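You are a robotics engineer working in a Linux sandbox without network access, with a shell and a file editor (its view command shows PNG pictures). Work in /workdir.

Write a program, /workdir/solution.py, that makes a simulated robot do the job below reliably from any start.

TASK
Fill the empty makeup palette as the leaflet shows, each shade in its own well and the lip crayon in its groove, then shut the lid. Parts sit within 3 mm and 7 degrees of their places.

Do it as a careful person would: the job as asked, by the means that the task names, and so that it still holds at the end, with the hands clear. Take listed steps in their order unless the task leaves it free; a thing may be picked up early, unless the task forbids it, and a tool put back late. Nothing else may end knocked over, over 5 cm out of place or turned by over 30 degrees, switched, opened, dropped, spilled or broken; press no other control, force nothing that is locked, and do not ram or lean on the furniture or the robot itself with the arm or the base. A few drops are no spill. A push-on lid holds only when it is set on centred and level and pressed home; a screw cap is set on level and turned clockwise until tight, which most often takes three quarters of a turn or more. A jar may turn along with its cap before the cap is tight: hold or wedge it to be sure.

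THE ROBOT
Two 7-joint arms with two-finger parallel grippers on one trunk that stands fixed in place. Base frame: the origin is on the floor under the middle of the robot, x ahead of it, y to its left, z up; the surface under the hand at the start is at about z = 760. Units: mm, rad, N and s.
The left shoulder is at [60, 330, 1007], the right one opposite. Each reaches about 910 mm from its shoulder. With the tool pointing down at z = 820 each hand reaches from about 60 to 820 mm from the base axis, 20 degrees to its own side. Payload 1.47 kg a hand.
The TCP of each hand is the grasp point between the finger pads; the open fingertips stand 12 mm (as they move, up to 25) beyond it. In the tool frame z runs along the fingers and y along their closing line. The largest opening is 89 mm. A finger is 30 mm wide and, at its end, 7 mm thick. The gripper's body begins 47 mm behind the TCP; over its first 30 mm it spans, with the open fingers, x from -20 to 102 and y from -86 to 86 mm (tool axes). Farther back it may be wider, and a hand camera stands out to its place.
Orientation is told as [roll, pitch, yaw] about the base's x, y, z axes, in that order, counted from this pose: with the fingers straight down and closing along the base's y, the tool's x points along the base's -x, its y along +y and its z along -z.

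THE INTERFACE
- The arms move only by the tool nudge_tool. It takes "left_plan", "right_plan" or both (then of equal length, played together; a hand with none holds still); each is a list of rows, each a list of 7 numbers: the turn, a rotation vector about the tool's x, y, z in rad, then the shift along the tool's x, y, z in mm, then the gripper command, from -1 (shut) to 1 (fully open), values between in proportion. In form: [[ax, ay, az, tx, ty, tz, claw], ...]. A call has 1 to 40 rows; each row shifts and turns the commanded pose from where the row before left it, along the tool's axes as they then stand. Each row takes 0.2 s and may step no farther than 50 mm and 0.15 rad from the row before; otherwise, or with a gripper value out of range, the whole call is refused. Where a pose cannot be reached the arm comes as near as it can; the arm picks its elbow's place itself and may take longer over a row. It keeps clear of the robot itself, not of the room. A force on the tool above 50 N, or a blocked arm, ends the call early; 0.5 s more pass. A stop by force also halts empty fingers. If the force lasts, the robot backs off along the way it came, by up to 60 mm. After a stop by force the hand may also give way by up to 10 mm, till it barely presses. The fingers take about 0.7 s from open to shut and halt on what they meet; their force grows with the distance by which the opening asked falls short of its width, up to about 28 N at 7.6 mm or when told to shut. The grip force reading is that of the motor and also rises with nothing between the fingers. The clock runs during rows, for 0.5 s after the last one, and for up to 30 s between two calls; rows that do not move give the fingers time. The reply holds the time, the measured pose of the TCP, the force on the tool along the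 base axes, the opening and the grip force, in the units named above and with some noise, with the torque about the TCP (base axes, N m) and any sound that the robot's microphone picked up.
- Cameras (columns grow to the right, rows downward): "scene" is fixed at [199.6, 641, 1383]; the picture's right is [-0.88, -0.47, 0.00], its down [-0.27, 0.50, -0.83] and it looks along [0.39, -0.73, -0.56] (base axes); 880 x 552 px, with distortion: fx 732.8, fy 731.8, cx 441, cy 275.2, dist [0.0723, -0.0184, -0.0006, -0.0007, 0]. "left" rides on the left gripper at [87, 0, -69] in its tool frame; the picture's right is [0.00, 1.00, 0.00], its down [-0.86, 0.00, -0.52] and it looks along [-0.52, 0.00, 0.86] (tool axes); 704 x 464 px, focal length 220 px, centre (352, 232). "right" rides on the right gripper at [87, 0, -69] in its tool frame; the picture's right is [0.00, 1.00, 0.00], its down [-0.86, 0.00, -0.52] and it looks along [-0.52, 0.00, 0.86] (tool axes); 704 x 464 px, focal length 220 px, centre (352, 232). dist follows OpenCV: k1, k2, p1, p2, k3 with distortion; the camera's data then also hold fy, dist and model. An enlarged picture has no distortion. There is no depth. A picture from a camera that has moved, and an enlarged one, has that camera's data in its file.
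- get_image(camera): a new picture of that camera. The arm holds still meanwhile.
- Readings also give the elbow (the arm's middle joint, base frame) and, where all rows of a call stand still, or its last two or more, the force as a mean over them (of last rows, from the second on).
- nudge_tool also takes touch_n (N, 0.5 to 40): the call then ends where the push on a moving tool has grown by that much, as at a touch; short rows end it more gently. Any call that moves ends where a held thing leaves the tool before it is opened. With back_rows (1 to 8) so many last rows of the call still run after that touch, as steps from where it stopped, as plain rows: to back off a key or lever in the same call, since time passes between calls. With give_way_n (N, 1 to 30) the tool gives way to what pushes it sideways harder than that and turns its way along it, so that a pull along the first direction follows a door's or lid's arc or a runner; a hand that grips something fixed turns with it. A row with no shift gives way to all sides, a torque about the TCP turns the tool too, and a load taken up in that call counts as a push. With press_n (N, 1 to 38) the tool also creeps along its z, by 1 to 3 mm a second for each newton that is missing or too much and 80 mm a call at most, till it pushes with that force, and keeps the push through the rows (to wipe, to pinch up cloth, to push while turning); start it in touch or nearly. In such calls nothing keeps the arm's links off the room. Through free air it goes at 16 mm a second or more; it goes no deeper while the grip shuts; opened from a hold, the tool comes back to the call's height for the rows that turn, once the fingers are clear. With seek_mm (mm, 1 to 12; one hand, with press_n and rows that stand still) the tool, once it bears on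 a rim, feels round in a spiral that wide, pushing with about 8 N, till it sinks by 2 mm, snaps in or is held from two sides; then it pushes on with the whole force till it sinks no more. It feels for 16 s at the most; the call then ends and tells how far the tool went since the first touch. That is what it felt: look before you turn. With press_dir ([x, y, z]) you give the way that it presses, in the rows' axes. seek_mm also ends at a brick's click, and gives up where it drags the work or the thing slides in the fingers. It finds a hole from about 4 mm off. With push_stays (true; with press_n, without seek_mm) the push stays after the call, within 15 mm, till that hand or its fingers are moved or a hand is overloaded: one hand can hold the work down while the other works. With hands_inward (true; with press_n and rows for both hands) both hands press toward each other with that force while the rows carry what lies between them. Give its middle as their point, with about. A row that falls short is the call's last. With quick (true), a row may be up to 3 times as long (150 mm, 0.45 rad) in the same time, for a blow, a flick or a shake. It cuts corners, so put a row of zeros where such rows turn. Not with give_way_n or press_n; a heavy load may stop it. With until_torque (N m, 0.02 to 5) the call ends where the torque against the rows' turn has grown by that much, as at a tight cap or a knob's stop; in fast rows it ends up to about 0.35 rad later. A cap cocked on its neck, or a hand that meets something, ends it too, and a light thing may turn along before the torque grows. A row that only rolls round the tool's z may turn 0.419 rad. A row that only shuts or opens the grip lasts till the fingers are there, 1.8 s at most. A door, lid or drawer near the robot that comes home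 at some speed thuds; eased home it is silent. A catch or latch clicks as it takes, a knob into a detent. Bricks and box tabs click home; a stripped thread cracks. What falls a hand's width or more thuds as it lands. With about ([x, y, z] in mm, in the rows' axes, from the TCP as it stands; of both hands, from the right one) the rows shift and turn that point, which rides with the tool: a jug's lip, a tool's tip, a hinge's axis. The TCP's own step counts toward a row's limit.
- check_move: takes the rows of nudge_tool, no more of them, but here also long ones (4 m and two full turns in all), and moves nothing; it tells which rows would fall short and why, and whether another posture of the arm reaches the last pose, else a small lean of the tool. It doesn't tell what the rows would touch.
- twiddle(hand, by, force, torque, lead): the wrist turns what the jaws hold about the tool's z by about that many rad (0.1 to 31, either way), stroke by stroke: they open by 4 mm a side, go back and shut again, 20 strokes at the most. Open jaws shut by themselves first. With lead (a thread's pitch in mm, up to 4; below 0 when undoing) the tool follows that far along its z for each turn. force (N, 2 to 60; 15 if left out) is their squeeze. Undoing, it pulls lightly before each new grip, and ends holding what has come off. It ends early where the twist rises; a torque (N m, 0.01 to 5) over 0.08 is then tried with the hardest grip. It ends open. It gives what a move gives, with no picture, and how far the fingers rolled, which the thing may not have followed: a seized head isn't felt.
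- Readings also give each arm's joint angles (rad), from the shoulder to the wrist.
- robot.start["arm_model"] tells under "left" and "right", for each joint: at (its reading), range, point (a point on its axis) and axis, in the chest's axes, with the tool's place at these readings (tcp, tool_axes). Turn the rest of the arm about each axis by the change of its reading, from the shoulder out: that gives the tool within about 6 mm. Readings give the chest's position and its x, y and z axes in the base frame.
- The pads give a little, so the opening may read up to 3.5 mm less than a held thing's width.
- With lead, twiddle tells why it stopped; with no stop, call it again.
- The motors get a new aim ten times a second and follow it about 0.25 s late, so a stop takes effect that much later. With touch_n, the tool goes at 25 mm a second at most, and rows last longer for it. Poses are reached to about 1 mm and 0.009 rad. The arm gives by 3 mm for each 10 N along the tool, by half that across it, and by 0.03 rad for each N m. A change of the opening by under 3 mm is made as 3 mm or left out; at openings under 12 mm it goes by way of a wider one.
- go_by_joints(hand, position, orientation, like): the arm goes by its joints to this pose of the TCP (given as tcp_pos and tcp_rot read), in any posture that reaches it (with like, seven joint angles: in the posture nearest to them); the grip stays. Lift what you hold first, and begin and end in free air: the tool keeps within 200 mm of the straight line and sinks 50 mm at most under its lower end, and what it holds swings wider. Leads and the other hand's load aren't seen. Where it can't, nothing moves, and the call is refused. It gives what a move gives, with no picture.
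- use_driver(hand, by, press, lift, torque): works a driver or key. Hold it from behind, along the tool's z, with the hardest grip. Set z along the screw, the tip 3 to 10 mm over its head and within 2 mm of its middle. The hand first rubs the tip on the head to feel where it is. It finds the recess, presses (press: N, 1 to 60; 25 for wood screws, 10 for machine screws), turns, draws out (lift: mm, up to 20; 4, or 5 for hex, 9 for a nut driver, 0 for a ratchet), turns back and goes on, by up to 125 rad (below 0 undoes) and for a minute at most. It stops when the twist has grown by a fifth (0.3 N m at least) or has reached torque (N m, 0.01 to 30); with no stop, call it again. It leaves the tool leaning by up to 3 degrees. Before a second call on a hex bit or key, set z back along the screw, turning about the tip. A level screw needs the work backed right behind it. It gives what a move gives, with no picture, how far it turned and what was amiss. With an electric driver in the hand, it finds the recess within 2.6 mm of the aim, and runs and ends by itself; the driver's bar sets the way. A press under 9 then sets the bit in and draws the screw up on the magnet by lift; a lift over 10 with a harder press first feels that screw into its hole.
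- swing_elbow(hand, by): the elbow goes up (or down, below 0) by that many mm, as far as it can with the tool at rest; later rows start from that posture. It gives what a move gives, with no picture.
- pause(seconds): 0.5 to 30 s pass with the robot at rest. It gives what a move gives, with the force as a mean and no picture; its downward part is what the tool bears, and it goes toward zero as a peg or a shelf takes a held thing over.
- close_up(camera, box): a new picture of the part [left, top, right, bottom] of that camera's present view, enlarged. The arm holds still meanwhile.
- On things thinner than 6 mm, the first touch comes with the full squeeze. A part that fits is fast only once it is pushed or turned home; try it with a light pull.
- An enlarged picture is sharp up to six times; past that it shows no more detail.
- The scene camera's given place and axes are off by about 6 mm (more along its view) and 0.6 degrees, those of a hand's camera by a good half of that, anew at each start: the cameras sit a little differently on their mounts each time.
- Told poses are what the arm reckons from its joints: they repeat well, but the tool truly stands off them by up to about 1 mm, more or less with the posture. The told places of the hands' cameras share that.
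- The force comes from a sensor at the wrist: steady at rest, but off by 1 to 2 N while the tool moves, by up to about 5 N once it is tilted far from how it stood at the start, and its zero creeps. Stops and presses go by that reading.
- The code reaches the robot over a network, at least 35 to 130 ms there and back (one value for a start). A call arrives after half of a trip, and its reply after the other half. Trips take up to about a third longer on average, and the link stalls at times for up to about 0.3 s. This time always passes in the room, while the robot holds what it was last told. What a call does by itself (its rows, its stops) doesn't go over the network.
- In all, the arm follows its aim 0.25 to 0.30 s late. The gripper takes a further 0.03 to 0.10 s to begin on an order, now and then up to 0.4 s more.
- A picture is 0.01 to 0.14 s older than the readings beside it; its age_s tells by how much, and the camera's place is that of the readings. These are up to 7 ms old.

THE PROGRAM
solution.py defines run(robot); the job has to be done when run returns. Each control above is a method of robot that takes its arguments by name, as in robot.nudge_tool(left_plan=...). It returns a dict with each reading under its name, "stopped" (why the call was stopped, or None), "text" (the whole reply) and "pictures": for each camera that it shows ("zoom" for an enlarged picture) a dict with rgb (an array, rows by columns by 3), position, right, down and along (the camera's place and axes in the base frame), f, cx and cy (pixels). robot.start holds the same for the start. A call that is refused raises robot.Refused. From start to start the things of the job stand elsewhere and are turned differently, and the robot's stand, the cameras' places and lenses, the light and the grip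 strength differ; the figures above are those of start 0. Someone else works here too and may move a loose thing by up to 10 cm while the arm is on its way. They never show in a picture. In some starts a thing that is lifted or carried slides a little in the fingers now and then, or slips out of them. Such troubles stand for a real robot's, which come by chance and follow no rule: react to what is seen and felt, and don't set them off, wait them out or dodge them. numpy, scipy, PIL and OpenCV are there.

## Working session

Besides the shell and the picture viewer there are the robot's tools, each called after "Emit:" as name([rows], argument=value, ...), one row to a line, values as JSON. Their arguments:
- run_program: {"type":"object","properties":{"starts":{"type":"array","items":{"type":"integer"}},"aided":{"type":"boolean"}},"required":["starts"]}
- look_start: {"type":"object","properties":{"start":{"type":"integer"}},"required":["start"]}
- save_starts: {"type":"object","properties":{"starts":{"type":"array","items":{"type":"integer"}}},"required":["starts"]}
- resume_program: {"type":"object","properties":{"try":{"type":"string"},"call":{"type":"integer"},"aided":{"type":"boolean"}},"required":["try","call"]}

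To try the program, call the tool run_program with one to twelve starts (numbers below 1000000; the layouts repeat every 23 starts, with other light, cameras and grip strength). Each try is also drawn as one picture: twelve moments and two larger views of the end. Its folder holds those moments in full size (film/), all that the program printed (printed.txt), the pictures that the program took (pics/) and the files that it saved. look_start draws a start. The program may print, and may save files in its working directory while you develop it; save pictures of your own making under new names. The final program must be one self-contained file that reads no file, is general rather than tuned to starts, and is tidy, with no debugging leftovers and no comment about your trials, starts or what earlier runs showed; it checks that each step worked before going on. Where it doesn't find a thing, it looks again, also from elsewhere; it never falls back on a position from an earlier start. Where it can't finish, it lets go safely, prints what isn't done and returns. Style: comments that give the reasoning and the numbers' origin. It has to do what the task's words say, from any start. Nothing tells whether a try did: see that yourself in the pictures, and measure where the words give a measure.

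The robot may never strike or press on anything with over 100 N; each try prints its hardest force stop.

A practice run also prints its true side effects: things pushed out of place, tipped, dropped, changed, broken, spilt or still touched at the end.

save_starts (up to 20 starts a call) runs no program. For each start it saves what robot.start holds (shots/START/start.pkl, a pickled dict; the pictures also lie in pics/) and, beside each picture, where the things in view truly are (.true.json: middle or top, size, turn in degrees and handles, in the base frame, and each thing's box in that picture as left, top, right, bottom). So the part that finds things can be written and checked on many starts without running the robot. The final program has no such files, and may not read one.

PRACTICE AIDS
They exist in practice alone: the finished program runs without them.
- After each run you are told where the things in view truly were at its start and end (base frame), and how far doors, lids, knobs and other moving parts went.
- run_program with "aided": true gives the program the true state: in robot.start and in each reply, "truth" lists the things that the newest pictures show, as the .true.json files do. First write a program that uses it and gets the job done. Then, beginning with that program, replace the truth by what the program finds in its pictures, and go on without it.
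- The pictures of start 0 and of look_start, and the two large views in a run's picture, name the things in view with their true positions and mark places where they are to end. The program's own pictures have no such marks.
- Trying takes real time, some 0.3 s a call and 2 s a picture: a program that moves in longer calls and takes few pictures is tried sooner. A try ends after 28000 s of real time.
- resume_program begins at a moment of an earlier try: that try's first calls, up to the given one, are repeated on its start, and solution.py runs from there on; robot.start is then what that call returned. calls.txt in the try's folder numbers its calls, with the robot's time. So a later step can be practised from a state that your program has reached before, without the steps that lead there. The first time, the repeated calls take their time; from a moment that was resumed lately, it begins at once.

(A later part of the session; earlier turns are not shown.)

```bash
cd /workdir; cat src/e_plan.py src/f_arm.py
```

```text
# ---------------------------------------------------------------------------------------------
# What the arms can reach, and what the hands would touch
# ---------------------------------------------------------------------------------------------

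SIDE = {"left": 1, "right": -1}
SHOULDER = {hand: np.array([60.0, 330.0 * side, 1007.0]) for hand, side in SIDE.items()}
DOWN = np.diag([-1.0, 1.0, -1.0])   # the tool's axes at roll = pitch = yaw = 0
WIDEST = 89.0
# From the arm's model: the wrist lies 247 mm up the tool's axis and 76 mm off it, and at most 649 mm
# from the shoulder. The last joint's stops leave out 5 degrees of yaw on each side of the arm's bearing.
WRIST_UP, WRIST_OFF = 247.0, 76.0
STRETCH = (230.0, 640.0)
YAW_GAP = 0.17


def poses_of(stances):
    """Tool poses from stances. A stance is x, y, z, yaw, and the lean as a level rotation vector."""
    stances = np.atleast_2d(stances)
    leans = Rotation.from_rotvec(np.c_[stances[:, 4:], np.zeros(len(stances))])
    poses = np.tile(np.eye(4), (len(stances), 1, 1))
    poses[:, :3, :3] = (leans * Rotation.from_rotvec(np.outer(stances[:, 3], EZ))).as_matrix() @ DOWN
    poses[:, :3, 3] = stances[:, :3]
    return poses


def middle_yaw(hand, places):
    """The yaw that puts the last joint in the middle of its range."""
    out = places[..., :2] - SHOULDER[hand][:2]
    return np.arctan2(out[..., 1], out[..., 0]) + SIDE[hand] * np.pi


def stance_of(hand, pose, last_joint=0.0):
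    """The stance of a pose, with the yaw counted so that the last joint is nearest to that angle."""
    up = -pose[:3, 2]
    lean = unit(np.cross(EZ, up)) * np.arccos(np.clip(up[2], -1, 1))
    yaw = yaw_of(turn(-lean) @ pose[:3, :3] @ DOWN)
    middle = middle_yaw(hand, pose[:3, 3]) + SIDE[hand] * last_joint
    return np.r_[pose[:3, 3], middle + wrap(yaw - middle), lean[:2]]


def between(a, b, step, angle):
    """Evenly spaced stances from a to b, no more than `step` mm and `angle` rad apart."""
    count = max(np.linalg.norm((b - a)[:3]) / step, np.linalg.norm((b - a)[3:]) / angle)
    return np.linspace(a, b, max(int(np.ceil(count)), 1) + 1)


def strain(hand, stances):
    """For each stance: 0 where the arm is at ease, up to about 4 near its limits, infinite beyond them."""
    stances = np.atleast_2d(stances)
    axes = poses_of(stances)[:, :3, 2]
    out = stances[:, :3] - WRIST_UP * axes - SHOULDER[hand]
    along = (out * axes).sum(1)
    stretch = np.hypot(along, np.linalg.norm(out - along[:, None] * axes, axis=1) - WRIST_OFF)
    yaw_left = np.pi - YAW_GAP - np.abs(stances[:, 3] - middle_yaw(hand, stances))
    cost = np.maximum(stretch - STRETCH[1] + 25, 0) / 12 + np.maximum(0.15 - yaw_left, 0) * 10
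    return np.where((stretch > STRETCH[0]) & (stretch < STRETCH[1]) & (yaw_left > 0), cost, np.inf)


def fingertip(width):
    """How far the fingertips stand beyond the TCP. They swing on 55 mm links: 12 mm open, 25 mm near shut."""
    return np.sqrt(55 ** 2 - (width / 2 - 9.0) ** 2) - 30.0


def box_points(low, high, spacing):
    """Points all over the surface of a box."""
    axes = [np.linspace(a, b, int(np.ceil((b - a) / spacing)) + 1) for a, b in zip(low, high)]
    points = np.stack(np.meshgrid(*axes), -1).reshape(-1, 3)
    return points[(np.isclose(points, low) | np.isclose(points, high)).any(1)]


@functools.lru_cache(None)
def hand_points(width):
    """The hand's surface in the tool frame, from the task's figures and from pictures of the other hand."""
    inner, tip = width / 2, fingertip(width)
    links = np.linspace((0, inner + 18, -15), (0, 56 + width / 3, -45), 5)
    links = np.vstack([links, np.linspace(links[-1], (0, 53, -85), 4)])
    finger = np.vstack([box_points((-15.5, inner, tip - 10), (15.5, inner + 7, tip), 5.5),
                        box_points((-16, inner, -25), (16, inner + 13, tip - 10), 11),
                        links + 10 * EX, links - 10 * EX])
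    return np.vstack([finger, finger * (1, -1, 1),
                      box_points((-28, -53, -85), (28, 53, -47), 19),       # body
                      box_points((-38, -53, -200), (38, 53, -85), 20),
                      box_points((74, -15, -100), (111, 15, -66), 19),      # camera and its strut
                      box_points((38, -8, -125), (74, 8, -85), 20),
                      box_points((-57, -25, -120), (-33, 25, -82), 19)])    # the housing opposite


def part_points(kind):
    points = box_points(np.negative(HALF[kind]), HALF[kind], 7)
    if kind == "round":
        points[:, :2] *= np.minimum(1, HALF[kind][0] / np.maximum(np.hypot(*points.T[:2]), 1))[:, None]
    return points


class Solid:
    """A box or an upright cylinder, grown by a margin."""

    def __init__(self, pose, low, high, margin=0.0, cylinder=False):
        self.pose = pose @ frame(np.add(low, high) / 2)
        self.half, self.margin, self.cylinder = np.subtract(high, low) / 2, margin, cylinder

    @classmethod
    def of_part(cls, kind, pose, margin):
        return cls(pose, np.negative(HALF[kind]), HALF[kind], margin, kind == "round")

    def distances(self, points):
        local = np.abs((points - self.pose[:3, 3]) @ self.pose[:3, :3])
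        if self.cylinder:
            local[:, 0], local[:, 1] = np.hypot(local[:, 0], local[:, 1]), 0
        out = local - self.half
        return np.linalg.norm(np.maximum(out, 0), axis=1) + np.minimum(out.max(1), 0) - self.margin


def in_sight(points, eye, solids):
    """Which points no solid hides. Only the first 90 mm toward the eye are looked at."""
    rays = points[:, None] + unit(eye - points)[:, None] * np.arange(2, 90, 3.0)[:, None]
    seen = np.ones(len(points), bool)
    for solid in solids:
        seen &= solid.distances(rays.reshape(-1, 3)).reshape(rays.shape[:2]).min(1) > 0
    return seen


AMPLE = 8.0     # room beyond this isn't measured


def room_round(stances, points, solids):
    """For each stance, the least distance between any solid and points that ride with the tool."""
    poses = poses_of(stances)
    cloud = (points @ poses[:, :3, :3].transpose(0, 2, 1) + poses[:, None, :3, 3]).reshape(-1, 3)
    least = np.full(len(cloud), AMPLE)
    for solid in solids:
        extent = np.abs(solid.pose[:3, :3]) @ solid.half + solid.margin + AMPLE
        near = np.flatnonzero(cloud[:, 2] < solid.pose[2, 3] + extent[2])
        near = near[(np.abs(cloud[near] - solid.pose[:3, 3]) < extent).all(1)]
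        least[near] = np.minimum(least[near], solid.distances(cloud[near]))
    return least.reshape(len(poses), -1).min(1)


def find_route(hand, start, goal, points, solids):
    """The stances to pass through on a clear way to the goal, or None.

    Places over and round both ends are joined into a graph, and only the legs of its shortest way are
    checked. Low ways are preferred, so that a part that slips doesn't fall far.
    """
    # A hand that starts too close to something may leave, but not come closer.
    leeway = min(room_round(start, points, solids)[0], 0) - 0.1

    def clear(a, b):
        stances = between(a, b, 6, 0.05)
        room = room_round(stances, points, solids)
        if a is start:
            return np.isfinite(strain(hand, stances[len(stances) // 2:])).all() and room.min() >= leeway
        return np.isfinite(strain(hand, stances)).all() and room.min() >= 0

    if clear(start, goal):
        return [goal]
    vias = [end + np.r_[-back * poses_of(end)[0, :3, 2], 0, 0, 0] for end in (start, goal) for back in (40, 90, 150)]
    for share, z in itertools.product((0, 0.5, 1), (0, 880, 965)):
        base = start + share * (goal - start)
        base[2] = max(base[2], z)
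        for x, y in ((0, 0), (-60, 0), (-130, 0), (60, 0), (0, -90), (0, 90), (-70, -90), (-70, 90)):
            vias += [np.r_[base[:3] + (x, y, 0), start[3:] + turned * (goal - start)[3:]] for turned in (0, 1)]
    vias = np.unique(np.array(vias), axis=0)
    vias = vias[np.isfinite(strain(hand, vias)) & (room_round(vias, points, solids) > 3)]
    nodes = [start, goal, *vias]
    table = np.array(nodes)
    lengths = np.linalg.norm((table[:, None] - table) * (1, 1, 3, 40, 40, 40), axis=-1) + 40
    checked = set()
    for _ in range(600):
        _, before = dijkstra(lengths, indices=0, return_predecessors=True)
        if before[1] < 0:
            break
        way = [1]
        while way[0] != 0:
            way.insert(0, before[way[0]])
        for i, j in zip(way, way[1:]):
            if (i, j) not in checked and not clear(nodes[i], nodes[j]):
                lengths[i, j] = lengths[j, i] = np.inf
                break
            checked.add((i, j))
        else:
            return [nodes[i] for i in way[1:]]
    return None


# ---------------------------------------------------------------------------------------------
# Ways to take and to set down a part
# ---------------------------------------------------------------------------------------------

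# How far the fingertips reach below a part's top. A seated part stands 8 mm above the deck; the crayon
# has to be held past its middle, so it is let go a little above its seat.
BITE = {"square": 6.5, "round": 6.5, "crayon": 9.5}
SPARE_OPENINGS = (12.0, 6.0)    # on the way down to a part: where there is room, and in a tight place
RELEASE_OPENING = 5.0   # on letting go: pans in the palette stand only 12 mm apart
TAKE_HOVER = 34.0       # these two carry a part's underside 8 mm or more over the others
SET_HOVER = 22.0


def breadth(kind):
    return 2 * HALF[kind][0]


def twins(kind, pose):
    """The poses in which a part looks and fits the same."""
    if kind == "crayon":
        across = unit(np.cross(pose[:3, 1], EZ))
        pose = frame(pose[:3, 3], np.column_stack([across, pose[:3, 1], np.cross(across, pose[:3, 1])]))
        return [pose @ level(0, 0, 0, yaw) @ frame(axes=turn(roll * EY))
                for yaw in (0, np.pi) for roll in (0, -0.08, 0.08, -0.16, 0.16, -0.35, 0.35)]
    count = 4 if kind == "square" else 24
    return [pose @ level(0, 0, 0, 2 * np.pi * i / count) for i in range(count)]


def grip_on(kind, lean):
    """The tool's pose in a part's frame, closing along the part's x and leaning about it.

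    Leaning outward lengthens the reach. It dips one corner of the fingertips, which then sets the
    depth and is brought toward the part's middle.
    """
    axes = turn(lean * EX) @ turn(np.pi / 2 * EZ) @ DOWN
    tips = np.array([0, np.clip(35 * lean, -9, 9), HALF[kind][2] - BITE[kind] + 15.5 * abs(np.sin(lean))])
    return frame(tips - fingertip(breadth(kind)) * axes[:, 2], axes)


def above_take(tool):
    return shifted(tool, TAKE_HOVER * tool[:3, 2] / tool[2, 2])


def above_set(tool):
    return shifted(tool, SET_HOVER * EZ)


def approach_cost(hand, tool, hover, width, solids):
    """How awkward it is to come down from `hover` to `tool`; infinite where it can't be done."""
    low, high = stance_of(hand, tool), stance_of(hand, hover)
    cost = strain(hand, [low, high]).max()
    if np.isinf(cost) or abs(low[3] - high[3]) > 1:
        return np.inf
    room = room_round(np.linspace(low, high, 4), hand_points(width), solids).min()
    return cost + np.square(low[4:] / 0.25).sum() + max(4 - room, 0) / 2 if room > 0 else np.inf


def lifted_clear(tool, kind, surface):
    """The tool's pose, raised as far as it takes to keep the fingertips off a level surface."""
    lowest = apply(tool, hand_points(breadth(kind)))[:, 2].min()
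    return shifted(tool, max(surface + 0.6 - lowest, 0) * EZ)


def ways_to_take(hand, kind, pose, grip, opening, solids):
    """(cost, the tool's yaw, twin) of each way to take a part at `pose` with this grip."""
    ways = []
    for twin in twins(kind, pose):
        tool = twin @ grip
        cost = approach_cost(hand, tool, above_take(tool), opening, solids)
        ways.append((cost, stance_of(hand, tool)[3], twin))
    return [way for way in ways if np.isfinite(way[0])]


def ways_to_set(hand, kind, pose, grip, solids):
    """The same for setting a part down, on the board or in a well."""
    surface = DECK if pose[2, 3] > DECK else BOARD
    ways = []
    for twin in twins(kind, pose):
        tool = lifted_clear(twin @ grip, kind, surface)
        drop = tool[2, 3] - (twin @ grip)[2, 3]
        if drop < WELL_DEPTH - 1.5:
            cost = approach_cost(hand, tool, above_set(tool), breadth(kind) + RELEASE_OPENING, solids)
            ways.append((cost + drop / 2, stance_of(hand, tool)[3], twin))
    return [way for way in ways if np.isfinite(way[0])]


Move = collections.namedtuple("Move", "cost hand grip opening source target")
NO_MOVE = Move(np.inf, None, None, None, None, None)
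LEANS = (0, -0.12, 0.12, -0.24, 0.24, -0.36, 0.36, -0.5, 0.5)


def best_move(kind, source, target, solids):
    """The easiest way for one hand to bring a part from one pose to another."""
    best = NO_MOVE
    for opening, extra in zip(np.add(SPARE_OPENINGS, breadth(kind)), (0, 4)):
        for lean, hand in itertools.product(LEANS, SIDE):
            if extra + (lean / 0.25) ** 2 > best.cost:
                break
            grip = grip_on(kind, lean)
            sets = ways_to_set(hand, kind, target, grip, solids)
            takes = ways_to_take(hand, kind, source, grip, opening, solids) if sets else ()
            for take, put in itertools.product(takes, sets):
                cost = extra + take[0] + put[0] + 0.25 * abs(take[1] - put[1])
                if cost < best.cost:
                    best = Move(cost, hand, grip, opening, take[2], put[2])
    return best


def can_take(kind, pose, solids):
    return any(ways_to_take(hand, kind, pose, grip_on(kind, lean), breadth(kind) + SPARE_OPENINGS[-1], solids)
               for lean, hand in itertools.product(LEANS, SIDE))


# ---------------------------------------------------------------------------------------------
# Ways to move the lid
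# ---------------------------------------------------------------------------------------------

def on_tab(lid, axes, closing):
    """The tool's pose in which the shut fingers just bear on the tab, reaching 10 mm down it."""
    points = hand_points(0) @ axes.T @ lid[:3, :3]
    tips = points[hand_points(0)[:, 2] > fingertip(0) - 0.1]
    leading = tips[tips[:, 2].argmin() if closing else tips[:, 2].argmax()]
    x = -(LID_LENGTH + TAB_LENGTH - 10) - leading[0]
    beside = points[points[:, 0] + x > -(LID_LENGTH + TAB_LENGTH), 2]
    return frame(apply(lid, (x, 0, LID_THICKNESS - beside.min() if closing else -beside.max())), axes)


def easiest_path(path_for, solids):
    """The hand and stances of the easiest path of shut fingers, which path_for(tool axes) gives as poses."""
    best = (np.inf, None, None)
    for lean, hand, yaw in itertools.product((0, 0.12, 0.24, 0.36, 0.44, 0.52, 0.6), SIDE, np.arange(8) * np.pi / 4):
        place = path_for(DOWN)[0][:3, 3]
        sideways = np.cross(unit((place - SHOULDER[hand]) * (1, 1, 0)), EZ)
        stances = np.array([stance_of(hand, pose) for pose in path_for(turn(lean * sideways) @ turn(yaw * EZ) @ DOWN)])
        cost = strain(hand, stances).max() + (lean / 0.25) ** 2 + abs(np.sin(2 * yaw)) + abs(stances[0, 3]) / 4
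        if cost < best[0] and np.ptp(stances[:, 3]) < 1 and room_round(stances, hand_points(0), solids).min() > 0:
            best = (cost, hand, stances)
    return best[1:]


# ---------------------------------------------------------------------------------------------
# An arm
# ---------------------------------------------------------------------------------------------

class Trouble(Exception):
    """A step didn't work out. The job looks again and tries anew."""


class Arm:
    def __init__(self, robot, hand):
        self.robot, self.hand, self.reply = robot, hand, robot.start
        self.aim = self.stance      # the commanded pose, from which a call's rows go on
        self.lag = np.zeros(6)      # how far it lately stayed behind its aim, on average
        self.opening = WIDEST       # as asked
        self.clicked = False
        self.part = None            # what it holds,
        self.held = None            # that part's pose in the tool's frame,
        self.taken_at = None        # and the tool's pose as it gripped
        self.mount = np.eye(4)
        self.first_view = View(robot.start["pictures"][hand], self.mount)
        self.camera = inverse(self.pose) @ self.first_view.told

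    def reading(self, name):
        return self.reply[f"{self.hand}_{name}"]

    @property
    def pose(self):
        return frame(self.reading("tcp_pos"), Rotation.from_euler("xyz", self.reading("tcp_rot")).as_matrix() @ DOWN)

    @property
    def stance(self):
        return stance_of(self.hand, self.pose, self.reading("joint angles")[6])

    @property
    def width(self):
        return self.reading("gripper_width")

    @property
    def splay(self):
        """How far the elbow is swung aside: the third joint reads 0 with the elbow on top."""
        return abs(self.reading("joint angles")[2])

    def play(self, stances, **options):
        """Go through these stances, one a row. Gives why the robot stopped early, or None."""
        for first in range(0, len(stances), 40):
            poses = poses_of([self.aim, *stances[first:first + 40]])
            steps = [inverse(a) @ b for a, b in zip(poses, poses[1:])]
            claw = 2 * self.opening / WIDEST - 1
            rows = [np.r_[turn_vector(step[:3, :3]), step[:3, 3], claw].tolist() for step in steps]
            self.reply = self.robot.nudge_tool(**{self.hand + "_plan": rows}, **options)
            self.clicked |= any("heard" in line and "click" in line for line in self.reply["text"].splitlines())
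            self.aim = np.array(stances[first:first + 40][-1])
            if "heard" in self.reply["text"]:
                say("   ", [line for line in self.reply["text"].splitlines() if "heard" in line], self.reply["time"])
            if self.reply["stopped"] or "press_n" in options:
                self.aim, self.lag = self.stance, np.zeros(6)
                return self.reply["stopped"]
            self.lag = (self.lag + np.clip(self.aim - self.stance, -1.5, 1.5)) / 2
        return None

    def move(self, goal, step, rest=0, **options):
        """Go straight to a stance in rows of at most `step` mm, and stay there for `rest` rows."""
        stances = between(self.aim, goal, step, np.clip(0.004 * step, 0.02, 0.135))
        return self.play([*stances[1:], *[goal] * rest], **options)

    def creep(self, pose, step, **options):
        """A short move that allows for the half millimetre by which the arm stays behind its aim."""
        return self.move(stance_of(self.hand, pose, self.reading("joint angles")[6]) + self.lag, step, **options)

    def press(self, force, **options):
        """Push straight down."""
        return self.play([self.aim] * 3, press_n=force, press_dir=(-self.pose[2, :3]).tolist(), **options)

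    def travel(self, route, step):
        """Follow a route, halting at each corner so that it isn't cut."""
        for goal in route:
            # An arm that sets out with its elbow aside winds its shoulder up against a stop.
            if self.splay > 0.45:
                self.reply = self.robot.swing_elbow(hand=self.hand, by=150)
            stopped = self.move(goal, step, rest=2)
            if stopped:
                raise Trouble(f"the {self.hand} arm was {stopped}")
            off = self.stance - goal
            if np.linalg.norm(off[:3]) > 5 or np.linalg.norm(off[3:]) > 0.05:
                say("short", goal, off, self.reading("joint angles"), self.reply["text"][-300:])
                self.aim = self.stance
                raise Trouble(f"the {self.hand} arm fell short")

    def open_to(self, opening):
        if opening != self.opening:
            self.opening = opening
            self.play([self.aim] * 2)

    def grips(self, kind):
        """Whether the shut fingers stand at this part's breadth. The pads give by up to 3.5 mm."""
        return self.opening == 0 and abs(self.width - breadth(kind) + 1) < 3

    def look(self, point, zoom):
        """An enlarged picture round a point."""
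        size = np.array(self.first_view.rgb.shape[1::-1])
        local = apply(inverse(self.pose @ self.camera @ self.mount), point)
        middle = local[:2] / max(local[2], 1) * self.first_view.f + self.first_view.centre
        half = size / zoom / 2
        middle = np.clip(middle, half, size - half)
        box = np.r_[middle - half, middle + half].round().astype(int).tolist()
        return View(self.robot.close_up(camera=self.hand, box=box)["pictures"]["zoom"], self.mount)

    def fingers(self):
        """The fingers as solids, for what they hide."""
        inner, tip = self.width / 2, fingertip(self.width)
        return [Solid(self.pose, (-16, low, -45), (16, low + 14, tip), 1.5) for low in (inner, -inner - 14)]
```

```bash
cd /workdir; cat src/g_scene.py src/h_job.py
```

```text
# ---------------------------------------------------------------------------------------------
# What is known of the table, and getting to know it
# ---------------------------------------------------------------------------------------------

HIGH = 965.0            # from here the fingertips pass 20 mm over the upright lid's tab
SAME_SHADE = 0.4        # a pan and its drawing differ by less
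NEAR_ITS_PLACE = (8, 8, 0.7, 0.004, 0.004, 0.05)    # the palette slides easily, but stays level


class Scene:
    def __init__(self, robot):
        self.robot = robot
        self.arms = {hand: Arm(robot, hand) for hand in SIDE}
        self.case = self.leaflet = None
        self.lid = LID_OPEN
        self.shades = None      # the shade that belongs in each well
        self.loose = []         # the parts that lie about or are held
        self.seated = {}        # the part in each filled well

    def deck(self, margin=0.0):
        return Solid(self.case, (-CASE_HALF[0], -CASE_HALF[1], BOARD - DECK), (*CASE_HALF, 0), margin)

    def on_deck(self, part):
        return self.deck().distances(part.pose[None, :3, 3] - 7 * EZ)[0] < 16 and part.pose[2, 3] > DECK - 3

    def lid_solids(self, angle):
        pose = lid_pose(self.case, angle)
        return [Solid(pose, (-LID_LENGTH, -CASE_HALF[1], 0), (0, CASE_HALF[1], LID_THICKNESS), 4),
                Solid(pose, (-LID_LENGTH - TAB_LENGTH, -TAB_HALF, 0), (-LID_LENGTH, TAB_HALF, LID_THICKNESS), 4)]

    def solids(self, without=(), margin=1.0, lid=None):
        """All that is in the way. The margins cover what isn't known of each thing and of the hand."""
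        solids = [Solid(np.eye(4), (0, -900, TABLE - 50), (1200, 900, TABLE))]
        if self.case is not None:
            solids.append(self.deck(margin - 1))
            if "lid" not in without:
                solids += self.lid_solids(self.lid if lid is None else lid)
        if self.leaflet is not None:
            solids.append(Solid(self.leaflet, *LEAFLET_BOX, 8))
        solids += [Solid.of_part(WELLS[well][0], seat_of(self.case, well), margin) for well in self.seated]
        return solids + [Solid.of_part(part.kind, part.pose, margin) for part in self.loose if part not in without]

    def follow(self, arm, goal):
        """Go to a stance by a clear way."""
        points = hand_points(arm.opening)
        if arm.part is not None:
            points = np.vstack([hand_points(breadth(arm.part.kind)), apply(arm.held, part_points(arm.part.kind))])
        route = find_route(arm.hand, arm.aim, goal, points, self.solids(without=[arm.part], margin=4))
        if route is None:
            raise Trouble(f"there is no clear way for the {arm.hand} hand")
        arm.travel(route, 45 if arm.part is None else 30)

    def park(self, arm):
        """Put a hand high and out at its own side."""
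        place = np.array([400, 440 * SIDE[arm.hand], 1020.0])
        if np.linalg.norm(arm.aim[:3] - place) > 10:
            middle = middle_yaw(arm.hand, place)
            self.follow(arm, np.r_[place, middle + np.clip(arm.aim[3] - middle, -2.6, 2.6), 0, 0])

    def go(self, arm, pose):
        """Go to a pose by a clear way, with the other hand out of it."""
        for other in self.arms.values():
            # Only near its shoulder can an arm bring a wound-up elbow back on top.
            if other is not arm or (arm.splay > 1.3 and arm.part is None):
                self.park(other)
        self.follow(arm, stance_of(arm.hand, pose))

    def overlook(self, point, zoom, offset=(20, 0), z=HIGH, yaw=0.0, pitch=0.0, hands=tuple(SIDE)):
        """A picture of a point from about `offset` beside it. The camera rides 87 mm behind the tool."""
        options = []
        for hand, back, turned, lean in itertools.product(hands, (-50, 0, 50, 100), (0, 0.3, 0.6, 0.9), (0, 0.2, 0.4)):
            place = np.array([point[0] + offset[0] - back, point[1] + offset[1], z])
            sideways = np.cross(unit((place - SHOULDER[hand]) * (1, 1, 0)), EZ)
            axes = turn(lean * sideways) @ turn((yaw + turned) * SIDE[hand] * EZ) @ turn(pitch * EY) @ DOWN
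            stance = stance_of(hand, frame(place, axes))
            # The hand stays with its camera toward the robot, so that it needn't spin between pictures.
            spin = abs(stance[3] - (yaw + turned) * SIDE[hand]) > 1
            far = max(-place[1] * SIDE[hand], 0) / 100
            cost = strain(hand, stance)[0] + abs(back) / 40 + turned + 4 * lean + far + 10 * spin
            options.append((cost, hand, stance))
        for cost, hand, stance in sorted(options, key=lambda option: option[0]):
            arm = self.arms[hand]
            if np.isfinite(cost) and room_round(stance, hand_points(arm.opening), self.solids())[0] >= AMPLE:
                self.go(arm, poses_of(stance)[0])
                return arm.look(point, zoom)
        raise Trouble("there is no place to look from")

    def find_case(self):
        """Find the palette anywhere on the table."""
        def views():
            if self.case is None:
                yield from (arm.first_view for arm in self.arms.values())
            else:
                yield self.overlook(self.case[:3, 3], 1.5, offset=(-20, 0), z=1000)
            for x, y in ((620, 0), (680, -120), (680, 120), (520, -120), (520, 120)):
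                yield self.overlook((x, y, DECK), 1.3, offset=(-60, 0), z=1000)

        # A palette that is nearly full looks much the same from both sides, but it won't have turned far.
        angles = np.radians(np.arange(0, 360, 4))
        if self.seated:
            angles = yaw_of(self.case) + np.radians(np.arange(-60, 61, 4))
        for view in views():
            rough = search_case(view, self.seated, angles)
            pose = fit_case(view, rough, self.seated, (20, 20, 5, 0.01, 0.01, 0.3))
            if pose is not None:
                self.case = level(*pose[:2, 3], DECK, yaw_of(pose))
                return
        raise Trouble("the palette isn't in sight")

    def track_case(self, view, hiding):
        """The palette's pose as this close picture shows it."""
        hiding = hiding + [Solid.of_part(WELLS[w][0], seat_of(self.case, w), 1.5) for w in self.seated]
        pose = fit_case(view, self.case, self.seated, NEAR_ITS_PLACE, (8, 4, 2, 1.2, 0.8, 0.6), hiding)
        if pose is None:
            raise Trouble("the palette isn't where it was")
        e = inverse(self.case) @ pose
        say("   case", e[:3, 3], np.degrees(turn_vector(e[:3, :3])))
        self.case = level(*pose[:2, 3], DECK, yaw_of(pose))
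        return level(*pose[:3, 3], yaw_of(pose))

    def find_lid(self):
        view = self.overlook(self.case[:3, 3] + 40 * (self.case[:3, 0] + EZ), 1.3, offset=(-60, 0), z=1020)
        DUMP3.append((view.rgb.astype(np.uint8), view.told, view.pose, view.f, view.centre, self.case, self.lid))

    def calibrate_cameras(self):
        """Look at the palette from three places with each hand, one of them with the hand turned."""
        sightings = {hand: [] for hand in SIDE}
        for hand, side in SIDE.items():
            for offset, z, yaw in (((-20, 130), 1000, 0), ((-20, -30), 1000, 0), ((0, 10), HIGH, 1.5),
                                   ((-40, 60), HIGH, 0.8), ((20, 60), HIGH, 1.2)):
                if len(sightings[hand]) < 3:
                    view = self.overlook(self.case[:3, 3], 2.0, (offset[0], offset[1] * side), z, yaw, hands=[hand])
                    pose = fit_case(view, self.case, (), (20, 20, 10, 0.03, 0.03, 0.1))
                    if pose is not None:
                        sightings[hand].append((view.told, inverse(view.pose) @ pose))
            if len(sightings[hand]) < 3:
                raise Trouble("the palette isn't where it was")
        self.case, mounts = calibrate(sightings, self.case)
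        for hand, mount in mounts.items():
            self.arms[hand].mount = mount

    def read_leaflet(self):
        """Read the leaflet behind the palette. From high up the lid's glass doesn't mirror the table."""
        behind = self.case[:3, 3] + (170, 0, 70)
        for hand, offset, z in (("right", (-190, -20), 1040), ("right", (-150, -70), 1060), ("left", (-190, 10), 1040),
                                ("right", (-230, -120), 1000), ("left", (-150, 90), 1080)):
            view = self.overlook(behind, 1.8, offset, z, pitch=-0.35, hands=[hand])
            rough = search_drawing(view, self.case)
            reading = read_drawing(self.arms[hand].look(rough[:3, 3], 5), rough)
            if reading is not None:
                self.leaflet = reading[0]
                self.shades = [shade(colour) for colour in reading[1]] + [np.zeros(2)]
                DUMP2.append(("leaflet", reading[1]))
                return
        raise Trouble("the leaflet can't be read")

    def match(self, parts, wells):
        """Share parts out among wells, all at once. Gives {well: (part, how far off its shade is)}."""
        costs = np.array([[np.square(part.shade - self.shades[well]).sum() * min(0.2 + part.weight, 1)
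                           + 100 * (part.kind != WELLS[well][0]) for well in wells] for part in parts])
        pairs = zip(*linear_sum_assignment(costs.reshape(len(parts), len(wells))))
        return {wells[j]: (parts[i], np.sqrt(costs[i, j])) for i, j in pairs if costs[i, j] < 100}

    def empty_wells(self):
        return [well for well in range(len(WELLS)) if well not in self.seated]

    def allotted(self):
        """The loose part that belongs in each empty well."""
        return {well: part for well, (part, _) in self.match(self.loose, self.empty_wells()).items()}

    def all_found(self):
        wells = self.empty_wells()
        return sum(off < SAME_SHADE for _, off in self.match(self.loose, wells).values()) == len(wells)

    def note(self, found):
        """Add a sighting to what is known."""
        if any(np.linalg.norm(found.pose[:3, 3] - seat_of(self.case, well)[:3, 3]) < 8 for well in self.seated):
            return
        if not TABLE + 2 < found.pose[2, 3] < DECK + 30 or tilt_of(found.pose) > 0.8:
            return
        for part in self.loose:
            if part.kind == found.kind and (gap(part.pose, found.pose) < 14 or part.kind == "crayon"):
                return part.absorb(found)
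        self.loose.append(found)

    def scan(self, near=None):
        """Look for loose parts patch by patch; with `near`, nearest first and no longer than needed.

        A pan's silver line shows from about 3 pixels a mm on, which makes a patch 110 by 170 mm.
        Each round covers more ground, from other places.
        """
        rounds = (((-168, -56, 56), (-252, -84, 84, 252), (20, 0)),
                  ((-220, -110, 0, 110), (-336, -168, 0, 168, 336), (-30, 40)),
                  ((-168, -56, 56, 168), (-420, -252, -84, 84, 252, 420), (70, -40)))
        for xs, ys, offset in rounds:
            patches = [self.case[:2, 3] + (x, y) for i, y in enumerate(ys) for x in xs[::(-1) ** i]]
            if near is not None:
                patches.sort(key=lambda patch: np.linalg.norm((patch - near[:2]) / (110, 170)))
            for patch in patches:
                view = self.overlook((*patch, BOARD + 10), 3.3, offset)
                found = search_pans(view, patch, (66, 95))
                if all(part.kind != "crayon" for part in (*self.loose, *self.seated.values())):
                    rough = rough_crayon(view, patch, (66, 95))
                    if rough is not None:
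                        found.append(fit_crayon(self.overlook(rough[:3, 3], 3.3, offset), rough))
                for part in filter(None, found):
                    self.note(part)
                if near is not None and self.all_found():
                    return
            say("  round done", {w: round(float(o), 2) for w, (_, o) in sorted(self.match(self.loose, self.empty_wells()).items())}, len(self.loose))
            if self.all_found():
                return
            near = self.case[:3, 3] if near is None else near


# ---------------------------------------------------------------------------------------------
# The job
# ---------------------------------------------------------------------------------------------

IN_FINGERS = (1.0, 10, 5, 0.3, 0.02, 0.02)      # a held part can only slide and turn between the pads
EASY = 6.0      # a move that costs more is compared with going by way of a spot on the board


def sits(kind, seat, pose):
    """Whether a part lies on its well's floor. On the rim it would be 6 mm higher, or tipped by 4 degrees or more."""
    off = inverse(seat) @ pose
    tipped = abs(off[2, 1]) * 2.5 if kind == "crayon" else tilt_of(off)
    return np.linalg.norm(off[:2, 3]) < 2.5 and off[2, 3] < 2.5 and tipped < 0.09


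class Job(Scene):
    def take(self, part, move):
        """Pick a part up. Gives False if it lies otherwise than planned for, and must be planned for anew."""
        arm, kind = self.arms[move.hand], part.kind
        arm.opening = move.opening
        self.go(arm, above_take(move.source @ move.grip))
        view = arm.look(part.pose[:3, 3], 1.8 if kind == "crayon" else 3.5)
        seen = fit_part(view, kind, move.source, hiding=[self.deck()])
        if seen is None or seen.quality < 2.2 or min(seen.weight, part.weight) >= 1 and np.linalg.norm(seen.shade - part.shade) > 0.5:
            self.loose.remove(part)
            say("  not there", seen and seen.quality)
            self.scan(near=part.pose[:3, 3])
            return False
        change = inverse(move.source) @ seen.pose
        say("  take", move.hand, seen.pose[:3, 3], "change", change[:3, 3], np.degrees(turn_vector(change[:3, :3])), seen.quality)
        part.absorb(seen)
        tool = seen.pose @ move.grip
        hover = above_take(tool)
        if (np.linalg.norm(change[:3, 3]) > 8
                or np.isinf(approach_cost(arm.hand, tool, hover, arm.opening, self.solids(without=[part], margin=0.3)))):
            return False

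        arm.creep(shifted(tool, 0.35 * (hover - tool)[:3, 3]), 10)
        arm.creep(tool, 3, touch_n=5)
        if arm.pose[2, 3] - tool[2, 3] > 3:
            raise Trouble("the fingers met something on the way down")
        arm.open_to(0)
        if not arm.grips(kind):
            say("  width", arm.width)
            arm.open_to(move.opening)
            raise Trouble("the grip missed")
        arm.part, arm.held, arm.taken_at = part, inverse(move.grip), arm.pose
        if arm.creep(hover, 12):
            raise Trouble("the part slipped out")
        return True

    def measure_over_well(self, arm, well):
        """Measure the held part and the palette in one picture. Gives the palette's pose as the arm sees it."""
        kind, pose = arm.part.kind, arm.pose @ arm.held
        view = arm.look((pose[:3, 3] + seat_of(self.case, well)[:3, 3]) / 2, 1.9 if kind == "crayon" else 2.4)
        seen = fit_part(view, kind, pose, IN_FINGERS)
        if seen is None:
            raise Trouble("the part doesn't show in the fingers")
        d = inverse(pose) @ seen.pose
        say("  held", d[:3, 3], np.degrees(turn_vector(d[:3, :3])), seen.quality)
        arm.part.absorb(seen)
        arm.held = inverse(arm.pose) @ seen.pose
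        if self.allotted().get(well) is not arm.part:
            raise Trouble("seen close up, the pan is of another shade")
        return self.track_case(view, arm.fingers() + [Solid.of_part(kind, seen.pose, 1.5)])

    def insert(self, arm, well, place):
        """Lower the held part into its well; `place` is its pose there in the palette's frame."""
        kind = arm.part.kind
        # The crayon would hide its groove from the camera, so it waits a little to the front of it.
        aside = -16 * self.case[:3, 0] if kind == "crayon" else np.zeros(3)
        for _ in range(3):
            self.go(arm, shifted(above_set(self.case @ place @ inverse(arm.held)), aside))
            seat = self.measure_over_well(arm, well) @ place
            tool = seat @ inverse(arm.held)
            lowest = lifted_clear(tool, kind, seat[2, 3] + WELL_DEPTH - HALF[kind][2])
            width = breadth(kind) + RELEASE_OPENING
            solids = self.solids(without=[arm.part], margin=0.3)
            if (lowest[2, 3] - tool[2, 3] > WELL_DEPTH - 1.5
                    or np.isinf(approach_cost(arm.hand, shifted(lowest, EZ), above_set(lowest), width, solids))):
                raise Trouble("the part has slid too far in the fingers")
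            # Each halt on the way down tells more about how far the arm stays behind its aim.
            for height, step in ((10, 8), (5, 3), (1.5, 2)):
                if arm.creep(shifted(tool, (WELL_DEPTH + height) * EZ), step):
                    raise Trouble("the part slipped out")
            # With 6 N the rounded edges centre the part, or slide the loose palette under it.
            stopped = arm.creep(lowest, 1.2, touch_n=6)
            say("   in", (arm.pose - lowest)[:3, 3], "drop", (lowest - tool)[2, 3], arm.reading("force"), bool(stopped))
            if arm.pose[2, 3] - lowest[2, 3] > 2 and arm.grips(kind):
                arm.press(4, seek_mm=2.5)
                say("   seek", (arm.pose - lowest)[:3, 3], arm.reading("force"), arm.reply["stopped"])
            if arm.pose[2, 3] - lowest[2, 3] < 2 or not arm.grips(kind):
                return
            arm.creep(shifted(arm.pose, 12 * EZ), 6)
        raise Trouble("the part doesn't go into its well")

    def let_go(self, arm):
        arm.part.pose = arm.pose @ arm.held
        arm.open_to(breadth(arm.part.kind) + RELEASE_OPENING)
        arm.part = None
        arm.creep(shifted(arm.pose, 30 * EZ), 10)

    def check_seat(self, arm, part, well):
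        """Look at a part that was let go in its well, and count it as seated if it is."""
        view = arm.look(part.pose[:3, 3], 1.9 if part.kind == "crayon" else 2.4)
        seen = fit_part(view, part.kind, part.pose, hiding=[self.deck()])
        if seen is None:
            raise Trouble("the part doesn't show in its well")
        part.absorb(seen)
        self.seated[well] = part    # so that its well's outline isn't looked for
        try:
            seat = seat_of(self.track_case(view, arm.fingers()), well)
        finally:
            del self.seated[well]
        off = inverse(seat) @ seen.pose
        say("  seat", off[:3, 3], np.degrees(tilt_of(off)), seen.quality)
        if sits(part.kind, seat, seen.pose):
            self.seated[well] = part
            self.loose.remove(part)

    def set_down(self, arm, tool):
        """Lower the held part by touch, and let it go."""
        self.go(arm, shifted(tool, TAKE_HOVER * EZ))
        arm.creep(shifted(tool, 16 * EZ), 10)
        arm.creep(shifted(tool, -EZ), 2, touch_n=4)
        say("  down", (arm.pose - tool)[:3, 3], arm.reading("force"))
        self.let_go(arm)

    def by_way_of_a_spot(self, part, well):
        """(whole cost, first move) of setting a part on the board, from where a hand can bring it to its well."""
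        seat = seat_of(self.case, well)
        view = self.overlook(self.case[:3, 3] - (80, 0, 14), 1.15, offset=(-20, 0), z=1000)
        points, room = bare_board(view, self.case)
        now = self.solids(without=[part])
        then = self.solids(without=[part, *filter(self.on_deck, self.loose)], lid=LID_OPEN)
        spots = []
        for row, column in np.argwhere(room[::5, ::5] > (13 if part.kind == "crayon" else 24)) * 5:
            for yaw in (0, np.pi / 4, np.pi / 2, -np.pi / 4) if part.kind == "crayon" else (0,):
                pose = level(*points[row, column, :2], BOARD + 7, yaw)
                line = apply(pose, np.outer(np.linspace(-1, 1, 7) * (HALF[part.kind][1] - HALF[part.kind][0]), EY))
                cells = np.clip(((line - points[0, 0])[:, :2] / 2).round().astype(int), 0, np.subtract(room.shape, 1))
                if room[tuple(cells.T)].min() > 13:
                    way = gap(pose, part.pose) + gap(pose, seat)
                    spots.append((way / 100 + (pose[0, 3] - self.case[0, 3] + abs(pose[1, 3]) / 2) / 50
                                  - min(room[row, column], 35) / 5, pose))
        best, tried = (np.inf, NO_MOVE), []
        for _, pose in sorted(spots, key=lambda spot: spot[0]):
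            if best[0] < 3 or len(tried) >= (10 if np.isfinite(best[0]) else 40):
                break
            if any(gap(pose, other) < 25 and abs(yaw_of(pose) - yaw_of(other)) < 0.1 for other in tried):
                continue
            tried.append(pose)
            second = best_move(part.kind, pose, seat, then)
            if second.cost < best[0]:
                first = best_move(part.kind, part.pose, pose, now)
                if first.cost + second.cost < best[0]:
                    best = (first.cost + second.cost, first)
        return best

    def set_aside(self, part, well, below=np.inf):
        """Move a part to a better spot on the board, if that can be done for less than a cost."""
        cost, move = self.by_way_of_a_spot(part, well)
        say("  by spot", cost, move.hand, None if move.target is None else move.target[:3, 3])
        if cost < below and self.take(part, move):
            self.set_down(self.arms[move.hand], move.target @ move.grip)
        return cost < below

    def fill(self, well):
        """One step toward filling a well: bring its part there, or clear the way for that."""
        if well not in self.allotted():
            self.scan(near=self.case[:3, 3])
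        allotted = self.allotted()
        if well not in allotted:
            raise Trouble("its part isn't found")
        part, seat = allotted[well], seat_of(self.case, well)
        say("well", well, part.pose[:3, 3], part.shade - self.shades[well], part.weight, self.arms["left"].reply["time"], self.arms["right"].reply["time"])
        others = {w: other for w, other in allotted.items() if w != well}
        for w, other in others.items():
            if self.on_deck(other) and self.set_aside(other, w):
                return
        if not can_take(part.kind, part.pose, self.solids(without=[part], lid=LID_OPEN)):
            if can_take(part.kind, part.pose, self.solids(without=[part], lid=LID_UPRIGHT)):
                self.swing_lid(LID_UPRIGHT)     # it lies under the open lid
                blocker = well
            else:
                blocker = min(others, key=lambda w: gap(others[w].pose, part.pose), default=well)
            if gap(allotted[blocker].pose, part.pose) > 90 or not self.set_aside(allotted[blocker], blocker):
                raise Trouble("its part can't be reached")
            return
        self.swing_lid(LID_OPEN)
        move = best_move(part.kind, part.pose, seat, self.solids(without=[part]))
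        say("  direct", move.cost, move.hand, move.opening)
        if move.cost > EASY and self.set_aside(part, well, below=move.cost - 2):
            return
        if move is NO_MOVE:
            raise Trouble("its part can't be brought to its well")
        arm, place = self.arms[move.hand], inverse(self.case) @ move.target
        if self.take(part, move):
            self.insert(arm, well, place)
            self.let_go(arm)
            self.check_seat(arm, part, well)

    def swing_lid(self, to):
        """Push the lid by its tab with shut fingers, along its arc."""
        if abs(to - self.lid) < 0.1:
            return
        closing = to < self.lid
        run_up = 0.09 if closing else -0.09     # 12 mm short of the tab
        angles = np.linspace(self.lid + run_up, to, int(abs(self.lid + run_up - to) / 0.04) + 2)
        hand, stances = easiest_path(lambda axes: [on_tab(lid_pose(self.case, a), axes, closing) for a in angles],
                                     self.solids(without=["lid"]))
        if hand is None:
            raise Trouble("the lid can't be reached")
        say("lid", hand, stances[0], stances[-1])
        arm = self.arms[hand]
        arm.open_to(0)
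        self.go(arm, poses_of(stances[0])[0])
        stopped = arm.play(stances[1:], touch_n=8)
        say("  swung", stopped, arm.reading("force"))
        self.lid = to
        arm.move(arm.aim + np.r_[(stances[-4] - stances[-1])[:3], 0, 0, 0], 10)
        self.find_lid()

    def shut_lid(self):
        """Push the lid over, and press on its front edge until the catch clicks."""
        for arm in self.arms.values():
            arm.clicked = False
        self.swing_lid(0.3)
        spot = apply(self.case, (-CASE_HALF[0] + 8, 0, LID_THICKNESS))

        def lowest_point(axes):
            points = hand_points(0) @ axes.T
            return points[points[:, 2] < points[:, 2].min() + 0.5].mean(0)

        hand, stances = easiest_path(lambda axes: [frame(spot + z * EZ - lowest_point(axes), axes) for z in (50, -3)],
                                     self.solids(without=["lid"]))
        if hand is None:
            raise Trouble("the lid can't be reached")
        arm = self.arms[hand]
        arm.open_to(0)
        self.go(arm, poses_of(stances[0])[0])
        arm.move(stances[1], 4, touch_n=4)
        for force in (6, 12, 20, 29, 38):
            if not any(arm.clicked for arm in self.arms.values()):
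                arm.press(force)
            say("  press", force, arm.pose[2, 3] - stances[1][2] - 3, arm.reading("force"), arm.clicked)
        arm.move(stances[0], 15)
        self.lid = 0
        self.find_lid()

    def empty_hands(self):
        """Put back what a hand still holds. Gives the place where a part was last handled."""
        for arm in self.arms.values():
            part = arm.part
            if part is not None and arm.grips(part.kind):
                self.set_down(arm, arm.taken_at)
            elif part is not None:
                self.loose.remove(part)
                arm.part = None
                self.lost_at = arm.pose[:3, 3]
            if arm.pose[2, 3] < DECK + 50:
                arm.creep(shifted(arm.pose, 30 * EZ), 10)

    def run(self):
        self.find_case()
        self.calibrate_cameras()
        say("case", self.case[:3, 3], np.degrees(yaw_of(self.case)), [a.mount[:3, 3] for a in self.arms.values()])
        self.read_leaflet()
        self.find_lid()
        self.scan()
        for well in range(len(WELLS)):
            for _ in range(6):
                if well not in self.seated:
                    try:
                        self.fill(well)
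                    except Trouble as trouble:
                        say("TROUBLE", trouble)
                        self.lost_at = None
                        self.empty_hands()
                        self.find_case()
                        if self.lost_at is not None:
                            self.scan(near=self.lost_at)
        if not self.empty_wells():
            self.shut_lid()
        for arm in self.arms.values():
            self.park(arm)


def say(*items):
    print(*(np.round(item, 2) if isinstance(item, (float, np.ndarray, np.floating)) else item for item in items))


DUMP2, DUMP3 = [], []


def run(robot):
    np.set_printoptions(suppress=True, precision=2, linewidth=200)
    job = Job(robot)
    try:
        job.run()
    finally:
        import pickle
        pickle.dump(dict(colours=DUMP2, lids=DUMP3, seated={w: id(p) for w, p in job.seated.items()},
                         mounts={h: a.mount for h, a in job.arms.items()}, case=job.case), open("dump.pkl", "wb"))
        print("seated", sorted(job.seated))
```

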